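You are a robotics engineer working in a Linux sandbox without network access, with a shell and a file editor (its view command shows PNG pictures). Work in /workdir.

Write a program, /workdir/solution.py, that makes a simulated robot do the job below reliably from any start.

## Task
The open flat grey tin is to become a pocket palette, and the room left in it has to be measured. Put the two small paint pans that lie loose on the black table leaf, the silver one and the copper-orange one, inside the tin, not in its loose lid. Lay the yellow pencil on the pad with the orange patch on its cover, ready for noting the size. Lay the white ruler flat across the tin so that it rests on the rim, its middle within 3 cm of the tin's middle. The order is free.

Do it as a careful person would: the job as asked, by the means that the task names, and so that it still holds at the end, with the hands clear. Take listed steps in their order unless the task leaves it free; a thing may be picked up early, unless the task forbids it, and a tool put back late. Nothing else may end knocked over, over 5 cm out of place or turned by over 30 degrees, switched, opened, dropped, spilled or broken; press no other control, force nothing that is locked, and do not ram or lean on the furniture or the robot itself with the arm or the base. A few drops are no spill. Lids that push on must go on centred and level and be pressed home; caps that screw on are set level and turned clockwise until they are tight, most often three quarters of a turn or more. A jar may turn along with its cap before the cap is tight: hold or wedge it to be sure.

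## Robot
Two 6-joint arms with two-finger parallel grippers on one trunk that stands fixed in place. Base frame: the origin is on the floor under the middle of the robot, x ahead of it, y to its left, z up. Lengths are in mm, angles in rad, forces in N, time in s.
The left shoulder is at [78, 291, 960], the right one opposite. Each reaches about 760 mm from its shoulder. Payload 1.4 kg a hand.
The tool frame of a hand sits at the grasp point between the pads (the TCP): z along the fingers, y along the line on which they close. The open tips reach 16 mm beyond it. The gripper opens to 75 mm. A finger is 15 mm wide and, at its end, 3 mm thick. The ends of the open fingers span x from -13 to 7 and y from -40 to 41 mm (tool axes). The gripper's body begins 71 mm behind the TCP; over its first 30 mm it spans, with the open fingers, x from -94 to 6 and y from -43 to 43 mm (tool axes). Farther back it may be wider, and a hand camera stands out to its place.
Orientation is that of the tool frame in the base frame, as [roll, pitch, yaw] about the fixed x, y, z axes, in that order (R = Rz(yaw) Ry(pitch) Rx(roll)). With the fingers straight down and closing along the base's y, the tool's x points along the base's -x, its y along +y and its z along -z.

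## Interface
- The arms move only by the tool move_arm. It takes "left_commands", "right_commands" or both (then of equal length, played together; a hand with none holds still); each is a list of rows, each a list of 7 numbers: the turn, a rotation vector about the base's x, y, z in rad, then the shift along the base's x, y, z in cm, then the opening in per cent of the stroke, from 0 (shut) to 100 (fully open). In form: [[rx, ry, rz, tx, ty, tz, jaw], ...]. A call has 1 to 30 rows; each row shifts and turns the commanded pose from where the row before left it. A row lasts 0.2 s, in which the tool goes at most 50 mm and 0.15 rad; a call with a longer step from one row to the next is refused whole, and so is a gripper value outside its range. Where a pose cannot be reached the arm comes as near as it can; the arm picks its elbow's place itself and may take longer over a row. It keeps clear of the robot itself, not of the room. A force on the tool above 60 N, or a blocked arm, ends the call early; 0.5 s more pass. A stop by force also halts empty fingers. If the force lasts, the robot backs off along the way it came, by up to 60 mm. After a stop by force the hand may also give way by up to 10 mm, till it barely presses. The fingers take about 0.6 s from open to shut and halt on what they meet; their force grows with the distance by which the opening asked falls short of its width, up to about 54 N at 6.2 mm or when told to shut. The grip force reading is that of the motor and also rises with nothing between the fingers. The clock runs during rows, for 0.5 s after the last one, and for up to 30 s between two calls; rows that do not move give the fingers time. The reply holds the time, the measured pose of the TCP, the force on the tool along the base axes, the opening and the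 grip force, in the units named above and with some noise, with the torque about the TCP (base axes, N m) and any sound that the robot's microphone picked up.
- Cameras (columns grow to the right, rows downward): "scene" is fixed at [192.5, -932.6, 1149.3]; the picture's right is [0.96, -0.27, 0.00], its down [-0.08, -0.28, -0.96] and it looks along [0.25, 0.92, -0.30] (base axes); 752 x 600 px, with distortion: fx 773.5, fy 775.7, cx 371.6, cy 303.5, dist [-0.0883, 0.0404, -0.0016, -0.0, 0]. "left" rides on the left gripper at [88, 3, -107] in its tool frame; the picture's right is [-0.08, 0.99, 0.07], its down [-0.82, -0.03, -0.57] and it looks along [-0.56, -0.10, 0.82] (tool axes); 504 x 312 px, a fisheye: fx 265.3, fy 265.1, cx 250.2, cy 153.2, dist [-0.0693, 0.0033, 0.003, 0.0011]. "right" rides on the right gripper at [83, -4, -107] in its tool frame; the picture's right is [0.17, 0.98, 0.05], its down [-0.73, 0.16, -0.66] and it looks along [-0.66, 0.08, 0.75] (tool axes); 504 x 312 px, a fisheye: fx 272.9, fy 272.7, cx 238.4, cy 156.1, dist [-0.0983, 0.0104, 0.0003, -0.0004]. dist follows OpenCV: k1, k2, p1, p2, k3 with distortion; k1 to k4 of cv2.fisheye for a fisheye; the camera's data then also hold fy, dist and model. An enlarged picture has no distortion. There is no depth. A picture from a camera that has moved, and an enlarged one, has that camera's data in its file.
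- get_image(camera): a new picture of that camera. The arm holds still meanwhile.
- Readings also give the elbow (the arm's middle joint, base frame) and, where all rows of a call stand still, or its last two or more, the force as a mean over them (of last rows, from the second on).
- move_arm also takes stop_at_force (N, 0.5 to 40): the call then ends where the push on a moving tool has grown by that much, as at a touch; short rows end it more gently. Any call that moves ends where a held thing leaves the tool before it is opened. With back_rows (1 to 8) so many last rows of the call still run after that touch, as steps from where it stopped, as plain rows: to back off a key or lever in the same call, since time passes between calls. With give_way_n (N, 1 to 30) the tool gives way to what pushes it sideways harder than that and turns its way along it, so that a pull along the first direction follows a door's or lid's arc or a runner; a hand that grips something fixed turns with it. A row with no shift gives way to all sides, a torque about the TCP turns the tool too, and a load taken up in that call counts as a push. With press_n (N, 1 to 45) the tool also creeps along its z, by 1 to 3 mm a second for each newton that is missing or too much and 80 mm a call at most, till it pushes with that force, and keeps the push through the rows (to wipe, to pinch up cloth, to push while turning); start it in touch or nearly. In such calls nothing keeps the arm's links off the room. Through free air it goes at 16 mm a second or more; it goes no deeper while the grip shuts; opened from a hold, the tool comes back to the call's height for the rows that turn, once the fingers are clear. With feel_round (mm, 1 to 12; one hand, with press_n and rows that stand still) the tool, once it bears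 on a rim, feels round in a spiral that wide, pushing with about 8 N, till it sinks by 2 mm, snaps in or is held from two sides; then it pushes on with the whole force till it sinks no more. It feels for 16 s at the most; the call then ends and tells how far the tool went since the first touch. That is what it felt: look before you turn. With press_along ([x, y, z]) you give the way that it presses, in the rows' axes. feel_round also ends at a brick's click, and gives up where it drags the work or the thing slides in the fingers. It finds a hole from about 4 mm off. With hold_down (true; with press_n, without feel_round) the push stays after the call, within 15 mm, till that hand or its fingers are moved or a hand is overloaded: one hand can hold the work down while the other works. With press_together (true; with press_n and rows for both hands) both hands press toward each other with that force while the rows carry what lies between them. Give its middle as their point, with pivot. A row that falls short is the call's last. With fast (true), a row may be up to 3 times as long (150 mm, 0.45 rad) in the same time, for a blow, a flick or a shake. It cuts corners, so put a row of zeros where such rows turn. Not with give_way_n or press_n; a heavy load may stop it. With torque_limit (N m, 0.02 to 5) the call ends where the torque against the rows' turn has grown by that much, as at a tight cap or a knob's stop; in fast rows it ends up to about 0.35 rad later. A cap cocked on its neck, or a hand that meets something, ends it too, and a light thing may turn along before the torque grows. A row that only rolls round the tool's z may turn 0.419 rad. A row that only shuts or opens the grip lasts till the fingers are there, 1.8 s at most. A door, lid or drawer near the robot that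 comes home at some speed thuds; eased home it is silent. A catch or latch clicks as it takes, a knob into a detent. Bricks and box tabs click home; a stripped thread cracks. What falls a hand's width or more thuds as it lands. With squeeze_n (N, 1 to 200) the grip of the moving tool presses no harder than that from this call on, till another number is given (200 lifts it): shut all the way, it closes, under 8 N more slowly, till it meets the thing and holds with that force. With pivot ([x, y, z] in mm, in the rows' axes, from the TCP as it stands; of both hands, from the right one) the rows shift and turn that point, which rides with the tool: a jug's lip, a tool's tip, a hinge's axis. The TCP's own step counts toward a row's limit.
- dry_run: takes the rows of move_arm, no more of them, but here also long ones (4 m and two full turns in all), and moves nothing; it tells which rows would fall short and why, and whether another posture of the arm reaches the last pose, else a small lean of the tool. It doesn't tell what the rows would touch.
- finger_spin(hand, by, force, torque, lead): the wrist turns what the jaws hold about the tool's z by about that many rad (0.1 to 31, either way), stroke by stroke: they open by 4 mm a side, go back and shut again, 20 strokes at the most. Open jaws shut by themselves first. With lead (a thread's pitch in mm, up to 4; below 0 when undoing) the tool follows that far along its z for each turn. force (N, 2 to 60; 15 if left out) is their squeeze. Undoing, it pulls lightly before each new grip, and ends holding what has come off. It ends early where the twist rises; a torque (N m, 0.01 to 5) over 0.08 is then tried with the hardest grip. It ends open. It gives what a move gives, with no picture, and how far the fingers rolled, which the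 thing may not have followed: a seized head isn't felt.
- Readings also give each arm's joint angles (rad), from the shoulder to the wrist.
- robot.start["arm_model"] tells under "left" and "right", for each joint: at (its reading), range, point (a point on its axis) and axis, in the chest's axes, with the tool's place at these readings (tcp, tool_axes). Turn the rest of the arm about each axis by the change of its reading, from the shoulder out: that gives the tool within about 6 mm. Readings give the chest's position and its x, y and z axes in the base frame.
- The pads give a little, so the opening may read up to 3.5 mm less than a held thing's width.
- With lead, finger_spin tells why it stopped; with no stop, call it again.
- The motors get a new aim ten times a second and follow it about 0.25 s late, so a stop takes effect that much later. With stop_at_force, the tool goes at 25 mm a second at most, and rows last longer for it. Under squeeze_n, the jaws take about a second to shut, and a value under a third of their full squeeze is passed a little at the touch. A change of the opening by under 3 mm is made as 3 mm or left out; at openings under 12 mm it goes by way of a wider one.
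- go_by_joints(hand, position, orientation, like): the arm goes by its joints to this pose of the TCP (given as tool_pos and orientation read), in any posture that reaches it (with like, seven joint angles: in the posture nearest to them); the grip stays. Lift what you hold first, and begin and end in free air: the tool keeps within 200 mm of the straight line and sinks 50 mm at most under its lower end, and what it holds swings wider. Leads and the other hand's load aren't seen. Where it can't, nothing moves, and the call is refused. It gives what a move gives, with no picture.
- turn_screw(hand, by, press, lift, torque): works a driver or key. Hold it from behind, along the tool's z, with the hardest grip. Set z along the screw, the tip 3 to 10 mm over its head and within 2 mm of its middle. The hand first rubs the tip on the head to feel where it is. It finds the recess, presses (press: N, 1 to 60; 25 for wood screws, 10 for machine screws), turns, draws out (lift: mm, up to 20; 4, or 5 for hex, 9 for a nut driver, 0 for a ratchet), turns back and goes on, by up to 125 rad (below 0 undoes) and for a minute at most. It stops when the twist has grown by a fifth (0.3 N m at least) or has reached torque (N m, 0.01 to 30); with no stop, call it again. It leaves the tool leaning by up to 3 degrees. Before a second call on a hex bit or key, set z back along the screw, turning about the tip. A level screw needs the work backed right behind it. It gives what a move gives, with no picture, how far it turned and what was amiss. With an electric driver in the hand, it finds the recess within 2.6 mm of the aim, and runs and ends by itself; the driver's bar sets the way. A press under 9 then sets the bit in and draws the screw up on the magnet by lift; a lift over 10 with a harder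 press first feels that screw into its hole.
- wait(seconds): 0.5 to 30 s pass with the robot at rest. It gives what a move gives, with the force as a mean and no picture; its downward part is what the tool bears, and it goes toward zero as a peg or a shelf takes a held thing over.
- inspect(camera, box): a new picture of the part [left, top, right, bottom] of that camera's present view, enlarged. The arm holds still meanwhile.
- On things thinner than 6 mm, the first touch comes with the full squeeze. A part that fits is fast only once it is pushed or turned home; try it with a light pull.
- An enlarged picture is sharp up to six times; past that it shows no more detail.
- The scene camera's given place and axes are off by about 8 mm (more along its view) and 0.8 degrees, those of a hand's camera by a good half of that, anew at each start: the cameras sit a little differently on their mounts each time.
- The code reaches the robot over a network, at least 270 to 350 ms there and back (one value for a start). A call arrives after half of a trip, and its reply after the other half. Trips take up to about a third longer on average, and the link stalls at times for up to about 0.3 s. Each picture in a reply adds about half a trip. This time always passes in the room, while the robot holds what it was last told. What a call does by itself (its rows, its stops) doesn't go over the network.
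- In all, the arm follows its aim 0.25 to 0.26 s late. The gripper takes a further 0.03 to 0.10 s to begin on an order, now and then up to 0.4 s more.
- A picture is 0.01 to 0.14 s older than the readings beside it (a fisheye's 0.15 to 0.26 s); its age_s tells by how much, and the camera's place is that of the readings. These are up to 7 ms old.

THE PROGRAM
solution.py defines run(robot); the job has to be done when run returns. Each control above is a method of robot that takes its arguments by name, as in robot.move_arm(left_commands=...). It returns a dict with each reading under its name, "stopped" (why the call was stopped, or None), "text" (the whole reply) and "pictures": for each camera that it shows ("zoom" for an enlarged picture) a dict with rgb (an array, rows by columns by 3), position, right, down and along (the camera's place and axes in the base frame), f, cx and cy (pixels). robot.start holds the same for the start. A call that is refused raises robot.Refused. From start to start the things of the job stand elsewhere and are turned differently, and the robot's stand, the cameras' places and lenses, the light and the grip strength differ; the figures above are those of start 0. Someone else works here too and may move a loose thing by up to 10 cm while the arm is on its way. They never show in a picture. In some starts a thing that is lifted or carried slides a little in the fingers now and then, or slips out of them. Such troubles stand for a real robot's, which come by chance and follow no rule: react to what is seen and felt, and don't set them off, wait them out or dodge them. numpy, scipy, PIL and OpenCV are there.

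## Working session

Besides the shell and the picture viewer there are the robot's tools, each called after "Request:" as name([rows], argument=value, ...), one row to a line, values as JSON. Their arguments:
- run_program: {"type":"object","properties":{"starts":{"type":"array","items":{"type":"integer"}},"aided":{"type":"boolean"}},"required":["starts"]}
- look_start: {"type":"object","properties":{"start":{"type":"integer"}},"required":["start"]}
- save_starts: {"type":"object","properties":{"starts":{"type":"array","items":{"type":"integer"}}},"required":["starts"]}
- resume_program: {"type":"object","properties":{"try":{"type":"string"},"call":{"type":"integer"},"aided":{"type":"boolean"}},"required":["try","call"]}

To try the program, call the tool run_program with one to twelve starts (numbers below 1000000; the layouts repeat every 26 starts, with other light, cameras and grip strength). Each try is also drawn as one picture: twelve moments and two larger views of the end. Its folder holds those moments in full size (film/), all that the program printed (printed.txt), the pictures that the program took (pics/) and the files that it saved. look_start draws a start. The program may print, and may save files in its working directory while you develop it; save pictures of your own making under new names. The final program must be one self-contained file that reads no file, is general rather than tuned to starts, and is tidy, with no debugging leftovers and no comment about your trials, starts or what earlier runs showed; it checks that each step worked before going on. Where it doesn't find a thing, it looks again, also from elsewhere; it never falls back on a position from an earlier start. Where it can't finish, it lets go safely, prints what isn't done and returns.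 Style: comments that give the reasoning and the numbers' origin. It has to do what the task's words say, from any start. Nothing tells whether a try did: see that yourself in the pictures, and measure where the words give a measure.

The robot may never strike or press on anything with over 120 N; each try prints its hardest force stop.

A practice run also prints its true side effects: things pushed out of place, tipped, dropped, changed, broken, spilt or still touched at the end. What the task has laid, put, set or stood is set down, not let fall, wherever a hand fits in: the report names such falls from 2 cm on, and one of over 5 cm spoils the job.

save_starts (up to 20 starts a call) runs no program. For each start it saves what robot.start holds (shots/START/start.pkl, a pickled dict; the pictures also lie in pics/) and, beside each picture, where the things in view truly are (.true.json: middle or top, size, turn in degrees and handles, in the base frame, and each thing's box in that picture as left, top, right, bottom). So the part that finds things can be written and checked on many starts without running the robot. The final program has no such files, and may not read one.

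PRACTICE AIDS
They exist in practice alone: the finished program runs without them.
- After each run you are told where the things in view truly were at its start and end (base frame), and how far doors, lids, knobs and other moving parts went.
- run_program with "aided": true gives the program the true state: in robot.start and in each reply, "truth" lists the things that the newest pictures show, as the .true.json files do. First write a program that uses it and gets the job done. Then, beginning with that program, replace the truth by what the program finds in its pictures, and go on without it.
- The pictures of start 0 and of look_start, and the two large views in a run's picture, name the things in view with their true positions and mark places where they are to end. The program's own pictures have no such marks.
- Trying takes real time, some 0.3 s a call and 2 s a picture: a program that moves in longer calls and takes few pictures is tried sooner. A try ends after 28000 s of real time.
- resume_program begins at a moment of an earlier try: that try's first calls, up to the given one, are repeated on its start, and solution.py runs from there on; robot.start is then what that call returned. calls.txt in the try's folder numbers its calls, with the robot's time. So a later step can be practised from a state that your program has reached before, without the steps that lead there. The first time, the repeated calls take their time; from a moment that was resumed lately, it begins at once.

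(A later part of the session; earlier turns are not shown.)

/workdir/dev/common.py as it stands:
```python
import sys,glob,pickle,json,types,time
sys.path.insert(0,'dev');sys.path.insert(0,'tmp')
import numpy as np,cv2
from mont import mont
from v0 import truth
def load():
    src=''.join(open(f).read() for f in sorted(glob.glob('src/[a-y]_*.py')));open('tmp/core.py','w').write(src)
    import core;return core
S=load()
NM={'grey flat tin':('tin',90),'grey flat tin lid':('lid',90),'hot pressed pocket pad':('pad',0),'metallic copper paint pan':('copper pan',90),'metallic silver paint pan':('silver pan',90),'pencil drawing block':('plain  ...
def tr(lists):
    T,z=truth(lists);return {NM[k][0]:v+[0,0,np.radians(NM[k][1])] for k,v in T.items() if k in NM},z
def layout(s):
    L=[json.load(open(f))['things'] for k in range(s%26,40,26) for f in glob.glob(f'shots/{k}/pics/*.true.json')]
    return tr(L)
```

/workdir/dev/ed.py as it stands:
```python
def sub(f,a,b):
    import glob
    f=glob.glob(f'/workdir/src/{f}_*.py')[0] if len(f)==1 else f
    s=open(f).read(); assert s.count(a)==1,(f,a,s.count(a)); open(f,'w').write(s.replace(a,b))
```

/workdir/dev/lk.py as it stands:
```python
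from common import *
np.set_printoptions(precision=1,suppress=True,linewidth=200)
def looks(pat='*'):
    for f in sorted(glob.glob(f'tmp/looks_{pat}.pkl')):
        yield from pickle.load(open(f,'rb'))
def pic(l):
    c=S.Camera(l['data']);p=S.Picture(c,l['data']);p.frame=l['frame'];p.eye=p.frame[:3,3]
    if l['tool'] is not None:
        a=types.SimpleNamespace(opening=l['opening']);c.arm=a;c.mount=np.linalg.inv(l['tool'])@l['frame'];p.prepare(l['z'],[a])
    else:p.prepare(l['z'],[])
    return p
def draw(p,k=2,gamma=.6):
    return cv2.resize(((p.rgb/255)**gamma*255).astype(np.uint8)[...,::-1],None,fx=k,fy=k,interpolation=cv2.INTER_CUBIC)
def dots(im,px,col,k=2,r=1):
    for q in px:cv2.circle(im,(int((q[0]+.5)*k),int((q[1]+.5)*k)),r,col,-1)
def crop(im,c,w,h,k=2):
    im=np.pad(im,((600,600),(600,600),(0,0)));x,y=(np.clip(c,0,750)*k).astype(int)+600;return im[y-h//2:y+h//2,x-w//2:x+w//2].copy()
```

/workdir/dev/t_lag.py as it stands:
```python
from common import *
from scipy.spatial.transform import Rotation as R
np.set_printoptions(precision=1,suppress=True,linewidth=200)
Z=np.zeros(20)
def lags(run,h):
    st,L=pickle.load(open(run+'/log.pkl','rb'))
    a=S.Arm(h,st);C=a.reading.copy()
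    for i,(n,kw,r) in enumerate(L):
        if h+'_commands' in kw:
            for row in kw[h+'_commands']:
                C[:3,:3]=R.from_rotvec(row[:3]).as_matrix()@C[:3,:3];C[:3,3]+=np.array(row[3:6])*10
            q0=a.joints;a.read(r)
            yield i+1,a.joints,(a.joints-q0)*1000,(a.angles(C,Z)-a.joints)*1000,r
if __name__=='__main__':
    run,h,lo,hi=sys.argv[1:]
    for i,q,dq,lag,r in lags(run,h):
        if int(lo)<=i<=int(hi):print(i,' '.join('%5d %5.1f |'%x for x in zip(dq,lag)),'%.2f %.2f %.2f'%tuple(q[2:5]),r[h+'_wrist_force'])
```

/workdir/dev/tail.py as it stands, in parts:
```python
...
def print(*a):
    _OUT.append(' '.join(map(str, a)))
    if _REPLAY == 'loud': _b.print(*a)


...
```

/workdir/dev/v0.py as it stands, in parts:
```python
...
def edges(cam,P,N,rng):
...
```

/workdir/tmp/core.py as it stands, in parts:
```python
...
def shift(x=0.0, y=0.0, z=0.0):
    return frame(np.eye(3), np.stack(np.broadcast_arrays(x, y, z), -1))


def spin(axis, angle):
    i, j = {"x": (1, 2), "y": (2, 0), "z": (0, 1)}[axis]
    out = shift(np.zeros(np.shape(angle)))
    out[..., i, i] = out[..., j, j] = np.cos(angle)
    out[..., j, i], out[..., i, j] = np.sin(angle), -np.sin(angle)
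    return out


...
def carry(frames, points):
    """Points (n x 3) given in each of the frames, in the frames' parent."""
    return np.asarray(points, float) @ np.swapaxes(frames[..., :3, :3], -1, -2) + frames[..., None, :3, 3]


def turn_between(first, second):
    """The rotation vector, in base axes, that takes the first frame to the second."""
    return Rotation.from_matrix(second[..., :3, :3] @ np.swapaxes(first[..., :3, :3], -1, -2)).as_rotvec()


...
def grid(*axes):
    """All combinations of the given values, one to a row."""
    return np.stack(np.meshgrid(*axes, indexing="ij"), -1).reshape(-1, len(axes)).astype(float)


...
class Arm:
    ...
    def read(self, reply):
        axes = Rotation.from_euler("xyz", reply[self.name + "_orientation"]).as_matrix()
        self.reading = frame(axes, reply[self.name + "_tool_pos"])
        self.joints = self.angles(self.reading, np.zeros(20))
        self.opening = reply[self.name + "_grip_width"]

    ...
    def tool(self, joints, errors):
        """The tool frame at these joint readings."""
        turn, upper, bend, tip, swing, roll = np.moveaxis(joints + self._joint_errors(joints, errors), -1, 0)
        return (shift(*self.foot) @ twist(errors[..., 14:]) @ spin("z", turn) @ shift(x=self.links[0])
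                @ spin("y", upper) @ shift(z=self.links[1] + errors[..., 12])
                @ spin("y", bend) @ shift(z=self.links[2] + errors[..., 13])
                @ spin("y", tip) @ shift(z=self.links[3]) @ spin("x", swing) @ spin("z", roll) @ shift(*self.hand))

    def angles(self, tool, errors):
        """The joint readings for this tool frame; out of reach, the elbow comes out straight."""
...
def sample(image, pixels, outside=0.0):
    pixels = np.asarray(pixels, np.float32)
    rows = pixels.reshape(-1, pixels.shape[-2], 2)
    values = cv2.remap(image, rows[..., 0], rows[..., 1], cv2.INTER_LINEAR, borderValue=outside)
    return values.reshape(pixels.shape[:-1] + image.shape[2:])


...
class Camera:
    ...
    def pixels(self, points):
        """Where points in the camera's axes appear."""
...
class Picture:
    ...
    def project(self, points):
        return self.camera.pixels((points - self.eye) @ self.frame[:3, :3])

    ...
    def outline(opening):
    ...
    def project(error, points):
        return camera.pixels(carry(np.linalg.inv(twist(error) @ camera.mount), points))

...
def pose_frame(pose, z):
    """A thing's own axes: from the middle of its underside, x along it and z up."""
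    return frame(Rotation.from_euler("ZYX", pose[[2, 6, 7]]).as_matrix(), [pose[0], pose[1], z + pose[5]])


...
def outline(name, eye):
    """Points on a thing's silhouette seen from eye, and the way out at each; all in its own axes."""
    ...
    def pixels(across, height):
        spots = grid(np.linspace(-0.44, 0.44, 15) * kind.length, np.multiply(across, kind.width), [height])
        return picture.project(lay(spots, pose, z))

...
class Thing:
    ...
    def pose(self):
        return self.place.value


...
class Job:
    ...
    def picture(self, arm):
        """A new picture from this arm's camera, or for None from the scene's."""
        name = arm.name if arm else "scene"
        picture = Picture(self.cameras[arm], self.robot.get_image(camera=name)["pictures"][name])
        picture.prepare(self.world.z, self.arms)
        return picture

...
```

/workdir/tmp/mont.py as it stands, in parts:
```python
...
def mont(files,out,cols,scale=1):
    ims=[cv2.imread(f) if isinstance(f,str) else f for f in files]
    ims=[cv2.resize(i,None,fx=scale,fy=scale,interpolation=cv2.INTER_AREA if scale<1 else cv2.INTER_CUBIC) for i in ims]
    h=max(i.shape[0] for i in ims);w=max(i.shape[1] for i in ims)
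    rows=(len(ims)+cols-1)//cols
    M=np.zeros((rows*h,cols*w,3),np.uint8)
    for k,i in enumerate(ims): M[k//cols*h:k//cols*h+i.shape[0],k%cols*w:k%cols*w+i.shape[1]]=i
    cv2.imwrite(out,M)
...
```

Request:
resume_program(try="007_start3", call=44)

```text
start 3: the program ran to its end; ended at 113 s after 18 calls; force stops 0; side effects: ruler lies in pencil tin, not on its rim; pan copper is still touched; picture: runs/008_start3/film.png
truly, at the start (base frame, mm): metallic silver paint pan middle [562.0, -42.0, 791.0], turned -7.0 degrees; grey flat tin top [649.0, 19.0, 788.0], turned -4.0 degrees; metallic copper paint pan middle [530.0, 131.0, 791.0], turned 3.0 degrees; pencil middle [669.0, -302.0, 788.0], turned 70.0 degrees; hot pressed pocket pad middle [677.0, -129.0, 791.0]; white ruler middle [563.0, 228.0, 786.0], turned 6.0 degrees; grey flat tin middle [649.0, 19.0, 793.0], turned -4.0 degrees
truly, at the end (base frame, mm): metallic silver paint pan middle [562.0, -42.0, 791.0], turned -7.0 degrees; grey flat tin top [649.0, 19.0, 788.0], turned -4.0 degrees; metallic copper paint pan middle [655.0, 47.0, 839.0], turned 86.0 degrees; pencil middle [669.0, -302.0, 788.0], turned 70.0 degrees; hot pressed pocket pad middle [677.0, -129.0, 791.0]; white ruler middle [563.0, 228.0, 786.0], turned 6.0 degrees; grey flat tin middle [649.0, 19.0, 793.0], turned -4.0 degrees; pencil drawing block middle [829.0, -37.0, 789.0], turned -80.0 degrees; grey flat tin lid middle [828.0, 180.0, 789.0], turned -107.0 degrees; eraser middle [876.0, 84.0, 791.0], turned -15.0 degrees; water glass middle [889.0, -220.0, 831.0], turned -109.0 degrees; sponge middle [743.0, 409.0, 800.0]; clear plastic bag middle [1024.0, -196.0, 793.0]; leather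 shoulder strap middle [1021.0, -201.0, 794.0], its own corners [[1034.0, -152.0, 786.0], [1036.0, -234.0, 786.0], [1036.0, -234.0, 801.0], [1034.0, -152.0, 801.0]], 26% lying open
s 85.7 [650.4, 42.2, 860.5] [1.185 0.597 0.634] [-9.4, 5.7, -0.1]
w 87.0 [650.5, 42.2, 860.7] [1.183 0.597 0.634] [-7.9, 3.5, -0.7]
w 88.3 [650.5, 42.2, 860.7] [1.183 0.597 0.634] [-8.1, 3.3, -0.2]
m-20/3 89.9 [650.6, 42.9, 840.8] [1.194 0.653 0.574] [0.7, -0.7, 1.6]
w 91.2 [650.6, 42.9, 840.9] [1.194 0.653 0.574] [1.8, 0.2, 1.2]
w 92.5 [650.6, 42.9, 840.8] [1.194 0.653 0.574] [2.3, -1.6, 1.2]
w 93.9 [650.6, 42.9, 840.8] [1.194 0.653 0.574] [1.4, 0.2, 0.7]
m20/3 95.5 [650.8, 42.1, 857.3] [1.189 0.602 0.625] [0.7, -0.3, 0.3]
w 96.8 [650.8, 42.1, 857.3] [1.189 0.602 0.625] [1.2, 0.3, 0.8]
w 98.1 [650.8, 42.1, 857.3] [1.189 0.602 0.625] [1.3, 0.5, 0.5]
w 99.4 [650.8, 42.1, 857.3] [1.189 0.602 0.625] [0.7, -1.0, -0.5]
m-20/10 102.4 [650.2, 41.6, 840.3] [1.197 0.649 0.574] [2.0, -1.2, 1.7]
w 103.7 [650.2, 41.6, 840.3] [1.197 0.649 0.574] [2.5, -1.7, 1.4]
w 104.9 [650.2, 41.6, 840.3] [1.197 0.649 0.574] [1.7, -1.0, 0.6]
w 106.2 [650.2, 41.6, 840.3] [1.197 0.649 0.574] [2.2, -0.7, 1.2]
m20/10 109.3 [650.9, 42.0, 858.3] [1.192 0.588 0.637] [-7.0, 3.1, 0.0]
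w 110.6 [650.9, 42.0, 858.3] [1.192 0.588 0.637] [-7.0, 3.4, 0.2]
w 111.9 [650.9, 42.0, 858.3] [1.192 0.588 0.637] [-5.9, 3.6, -1.1]
w 113.2 [650.9, 42.0, 858.3] [1.192 0.588 0.637] [-6.5, 5.4, -0.6]
```

```bash
cd /workdir && cat > dev/t_lag2.py <<'E'
from t_lag import *
def rows(run,h):
    st,L=pickle.load(open(run+'/log.pkl','rb'));a=S.Arm(h,st)
    for i,q,dq,lag,r in lags(run,h):
        T=a.tool(q,Z);T2=a.tool(q+1e-5*np.eye(6),Z)
        J=np.c_[(T2[:,:3,3]-T[:3,3])/1000,S.turn_between(T,T2)]*1e5
        yield i,q,dq,lag,-J@np.r_[r[h+'_wrist_force'],r[h+'_ft_torque']]
if __name__=='__main__':
  for i,q,dq,lag,tau in rows('runs/007_start3','left'):
    if 31<=i<=53:print(i,' '.join('%5d %5.1f %5.2f|'%x for x in list(zip(dq,lag,tau))[:4]))
  for run in sorted(glob.glob('runs/007_*')):
    D=list(rows(run,'left'));lag=np.array([d[3] for d in D]);tau=np.array([d[4] for d in D]);dq=np.array([d[2] for d in D])
    print(run[-2:],[round(np.corrcoef(lag[:,j],tau[:,j])[0,1],2).item() for j in range(6)],[round(np.median((tau[:,j]*np.sign(dq[:,j]))[abs(dq[:,j])>20]),2).item() for j in range(6)])
E
python dev/t_lag2.py
```

```text
31   284  -1.3 -0.38|  -347  -9.1  0.27|   371  -6.9  1.70|   296   7.4  1.73|
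32    -2   1.7  0.03|     2   2.5  0.45|   206  16.1  0.42|  -236 -14.7  0.16|
34    -1   2.9  0.22|    39  22.8  0.61|    96  -5.5  0.07|  -144   1.1 -0.21|
35     0   3.3  0.43|    20  20.3 -0.45|    -6 -16.8 -1.48|     8   6.7 -1.18|
36     1   2.2  0.76|     1  16.0 -0.68|   -13 -13.6 -1.70|     6   5.3 -1.29|
38    -1   2.0  0.10|    20  21.1  0.63|    46 -19.9  0.49|   -83  16.5  0.15|
40     0   1.8  0.16|     0  20.9  0.41|     0 -20.1  0.10|     0  16.6 -0.10|
41    -1   3.2 -0.10|   -10 -17.6 -1.31|   -52 -14.8 -0.76|   103   9.5 -0.06|
43  -248  -0.3 -0.22|   302  34.3 -2.14|  -640 -49.8 -3.33|  -187  27.9 -3.02|
44     0   0.0 -0.81|    26  17.7 -1.50|   -51 -18.0 -2.44|    28  10.1 -2.35|
46     1   0.9 -0.02|     7 -13.1  1.35|   123 -10.0  2.81|   -84  -2.6  2.64|
47     0   1.5 -0.22|   -24 -15.8  0.02|     0  -8.7  1.29|    -9  -2.3  1.53|
48     0   0.8 -0.31|     4  -7.5  0.92|    43  11.3  1.25|   -66 -12.4  0.95|
49     0   0.6  0.10|    -1  -3.6  0.20|    21 -14.1  0.24|    -1   8.9  0.20|
50    -1   1.7 -0.46|     0   7.6 -1.22|   -16  -9.4 -1.75|     4   5.1 -1.39|
52     0   0.8  0.63|     0   7.9  0.08|     0  -9.5  0.21|     0   5.6  0.21|
53     1   1.1 -0.06|   -43   2.5 -1.04|  -177 -17.3 -1.09|   228  10.7 -0.82|
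t1 [0.77, -0.89, 0.49, 0.41, -0.01, 0.74] [0.27, -0.62, 1.33, -0.77, -0.0, 0.13]
10 [0.73, -0.11, 0.74, -0.64, 0.21, 0.61] [0.36, -0.32, 1.17, -0.75, 0.02, 0.13]
14 [0.51, 0.12, 0.56, -0.41, -0.15, 0.73] [0.13, -0.3, 0.95, -0.23, 0.03, 0.07]
t2 [0.2, 0.44, 0.42, -0.11, 0.22, 0.18] [0.11, 0.3, 0.75, -0.27, 0.07, 0.02]
t3 [0.44, -0.09, 0.54, -0.41, -0.2, 0.42] [0.14, 0.14, 0.98, -0.34, -0.05, 0.07]
t4 [0.2, -0.76, 0.83, -0.84, -0.11, 0.75] [-0.12, -0.18, 1.06, -0.64, -0.11, 0.13]
t6 [0.67, -0.12, 0.76, -0.48, -0.48, 0.68] [0.2, -0.2, 0.84, -0.17, -0.18, 0.1]
t9 [0.41, 0.11, 0.9, -0.79, -0.17, 0.7] [0.23, 0.56, 0.74, -0.15, -0.1, 0.09]
```

```bash
cd /workdir && cat > dev/t_lag3.py <<'E'
from t_lag import *
for run in sorted(glob.glob(sys.argv[1])):
  st,L=pickle.load(open(run+'/log.pkl','rb'))
  for h in('left','right'):
    a=S.Arm(h,st);C=a.reading.copy();s=np.zeros(6);qc=a.joints;A=[];B=[];D=np.array([3,10,6,5,5,5])/1000
    for i,(n,kw,r) in enumerate(L):
        if h+'_commands' in kw:
            for row in kw[h+'_commands']:
                C[:3,:3]=R.from_rotvec(row[:3]).as_matrix()@C[:3,:3];C[:3,3]+=np.array(row[3:6])*10
                q=a.angles(C,Z);s=np.clip(s+(q-qc)/D,-1,1);qc=q
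            a.read(r)
            if len(kw[h+'_commands'])==30:continue
            T=a.reading;T2=a.tool(a.joints+1e-5*np.eye(6),Z)
            J=np.c_[(T2[:,:3,3]-T[:3,3]),S.turn_between(T,T2)*300].T*1e5
            A.append(np.c_[J*s,J[:,1:4]]);B.append(np.r_[C[:3,3]-T[:3,3],S.turn_between(T,C)*300])
    if len(A)<12:continue
    x=np.linalg.lstsq(np.vstack(A),np.concatenate(B),rcond=None)[0];res=(np.vstack(A)@x-np.concatenate(B)).reshape(-1,6)
    print(run[-2:],h[0],len(A),x*1000,np.std(B,0),res.std(0))
E
python dev/t_lag3.py 'runs/007_*'
```

```text
10 l 15 [ 2.6 12.1  9.2  7.   4.8  4.8 -0.6 -1.2 -0.6] [1.7 1.6 4.4 1.7 3.9 1.3] [1.  0.9 1.4 0.7 1.1 0.8]
14 l 15 [ 2.7 10.2  8.6  4.8  6.6  3.5 -0.9 -1.4  0.4] [1.7 1.4 3.8 2.1 2.6 1.7] [1.1 0.7 1.2 1.1 0.5 0.9]
t2 l 43 [ 3.1 12.4 10.7  7.9  5.1  5.4  1.9 -4.   2.4] [2.3 1.6 6.9 2.2 3.9 1.7] [1.7 0.8 2.8 1.1 2.1 0.9]
t2 r 22 [ 3.5  8.5  8.6  5.1  7.   4.4 -5.1  2.  -2.1] [1.5 2.5 4.4 1.6 2.5 2. ] [1.2 1.3 2.9 0.9 1.3 0.8]
t3 l 36 [ 2.  11.1  3.5  0.8  4.7  4.6 -2.2 -1.2 -0.4] [1.8 1.4 5.7 1.9 3.4 1. ] [1.  0.9 2.9 0.9 1.9 0.8]
t3 r 16 [ 3.2 11.5  8.5  3.3  3.2  3.8  2.2 -6.2  3.5] [1.5 1.5 4.3 1.3 2.6 1.6] [1.  0.8 1.1 0.9 1.2 0.7]
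t4 r 17 [ 3.1  7.1  5.   3.9  3.9  5.1  2.9 -5.9  1. ] [1.5 1.  2.1 1.2 2.5 1.5] [0.7 0.6 1.5 0.8 0.9 0.9]
t6 l 20 [ 3.1 11.6  7.6  3.3  4.5  4.7 -0.3 -0.5 -1.4] [2.  1.6 4.9 1.5 2.8 1.4] [1.2 0.8 1.6 0.8 0.8 0.7]
t9 l 20 [ 3.4 10.3  8.2  4.1  7.   5.4 -2.  -0.1 -1.6] [1.9 1.3 4.  2.1 3.2 1.3] [0.5 0.6 1.3 0.6 1.2 0.7]
```

```bash
cd /workdir && python - <<'E'
import sys;sys.path.insert(0,'/workdir/dev')
from ed import sub
sub('b','''    profile = sample(image, pixels[:, None] + normals[:, None] * offsets[:, None])
''','''    lines = pixels[:, None] + normals[:, None] * offsets[:, None]
    profile = np.mean([sample(image, lines + normals[:, None, ::-1] * [aside, -aside]) for aside in (-1, 0, 1)], 0)
''')
sub('b','''of under 8 grey levels.
    sharp = (peak >= np.maximum(before, after)) & (peak > 8)''','''of under 6 grey levels.
    sharp = (peak >= np.maximum(before, after)) & (peak > 6)''')
sub('b',"(inside > (1.3 if on_leaf else 1.0) * outside + 8)","(inside > (1.15 if on_leaf else 1.0) * outside + 6)")
sub('b','''def outline(name, eye):
    """Points on a thing's silhouette seen from eye, and the way out at each; all in its own axes."""''','''def outline(name, eye, on_leaf):
    """Points on a thing's silhouette seen from eye, and the way out at each; all in its own axes.

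    Off the leaf a pan's grey sides may blend in, so its bright rim is taken all round.
    """''')
sub('b','''    points[:, 2] = np.where(np.sum((eye - points) * outward, 1) > 0, kind.hem, kind.height)
''','''    side_shows = (np.sum((eye - points) * outward, 1) > 0) & (on_leaf or name not in PANS)
    points[:, 2] = np.where(side_shows, kind.hem, kind.height)
''')
sub('b',"points, outward = outline(name, own_eye)","points, outward = outline(name, own_eye, on_leaf)")
sub('b','''def trace(picture, name, pose, z, searches=(5, 3, 2), size_slack=0.005):
    """Fit the place, heading and size of a thing over a table at height z, beginning at pose."""
    eye = carry(np.linalg.inv(pose_frame(pose, z)), [picture.eye])[0]
''','''def outline_contrast(picture, name, frames, on_leaf):
    """For each of these frames, close to each other, the share of the outline that is light within and dark without.

    Both are sampled 2 mm from it, so frames may be 3 mm apart. Hidden points count for a third.
    """
    eye = carry(np.linalg.inv(frames[len(frames) // 2]), [picture.eye])[0]
    points, outward = outline(name, eye, on_leaf)
    within, beyond = (picture.project(carry(frames, points + way * outward)) for way in (-2, 2))
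    inside, outside = (sample(picture.channels[KINDS[name].channel], pixels) for pixels in (within, beyond))
    contrast = np.tanh((inside - outside) / (0.25 * outside + 10)).clip(0)
    if on_leaf:    # the tin's floor also stands out from its walls, but they are not black
        contrast *= (2.2 - outside / picture.black).clip(0.3, 1)
    return np.where(sample(picture.clear, beyond) > 0.99, contrast, 1 / 3).mean(1)


def seek(picture, name, pose, z, reach):
    """Trace a thing that lies within reach (mm) of pose; the whole outline decides where, not single edges."""
    shifts = np.arange(-reach, reach + 1, 3)
    trials = grid(shifts, shifts, np.arange(-2, 3) * min(4 / KINDS[name].length, 0.06), [-4, 0, 4])
    frames = shift(*trials[:, [0, 1, 3]].T) @ pose_frame(pose, z) @ spin("z", trials[:, 2])
    contrast = outline_contrast(picture, name, frames, pose[5] < 1) - np.sum((trials / [150, 150, 1, 30]) ** 2, 1)
    best = trials[contrast.argmax()]
    return trace(picture, name, np.r_[pose[:3] + best[:3], pose[3:]], z + best[3])


def trace(picture, name, pose, z, searches=(4, 3, 2), size_slack=0.005):
    """Fit the place, heading and size of a thing over a table at height z, beginning at pose."""
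    eye = carry(np.linalg.inv(pose_frame(pose, z)), [picture.eye])[0]
''')
E
cat > dev/t_l1.py <<'E'
from lk import *
ims=[];good=[]
for l in looks(sys.argv[1] if len(sys.argv)>1 else '*'):
    w=l['wanted']
    if w:
        p=pic(l);p.clear=l['clear'].astype(np.float32);pose=l['poses'][w].copy();z=l['z']
        if w!='pencil':pose[3:5]=1
        t0=time.time();t=S.seek(p,w,pose,z,18);dt=time.time()-t0
        if t and t.support>.88: good.append('%s %.2f'%(w[:3],t.support));continue
        im=draw(p)
        pts,_=S.outline(w,S.carry(np.linalg.inv(S.pose_frame(pose,z)),[p.eye])[0],True);dots(im,p.project(S.lay(pts,pose,z)),(0,0,255))
        if t:dots(im,t.edges,(0,255,0))
        print(l['run'][-2:],l['n'],w,round(p.black),t and ('%.2f %.2f'%(t.support,t.share),(t.pose-pose)[:5]*[1,1,57,100,100]))
        ims.append(crop(im,p.project(np.array([[*pose[:2],z]]))[0],520,330))
print(good,dt)
mont(ims,'tmp/h.png',3,1)
E
python dev/t_l1.py
```

```text
t3 33 copper pan 47 ('0.76 0.74', array([-0.1, -4.2,  0.6,  0.4,  0.7]))
t3 73 ruler 42 None
t3 77 ruler 35 None
t9 27 silver pan 39 None
t9 31 silver pan 36 None
['sil 1.00', 'sil 0.94', 'tin 1.00', 'sil 1.00', 'sil 1.00', 'tin 1.00', 'sil 1.00', 'sil 1.00', 'sil 1.00', 'sil 0.97', 'tin 1.00', 'cop 1.00', 'cop 1.00', 'tin 1.00', 'pen 0.96', 'pen 1.00', 'pen 1.00', 'pad 1.00', 'sil 1.00', 'sil 1.00', 'cop 1.00', 'tin 1.00', 'pen 0.96', 'pen 1.00', 'pen 0.96', 'rul 1.00', 'sil 1.00', 'sil 1.00', 'tin 1.00', 'sil 1.00', 'sil 1.00', 'sil 1.00', 'tin 0.98', 'sil 1.00', 'cop 1.00', 'cop 1.00', 'tin 1.00'] 0.038056373596191406
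```

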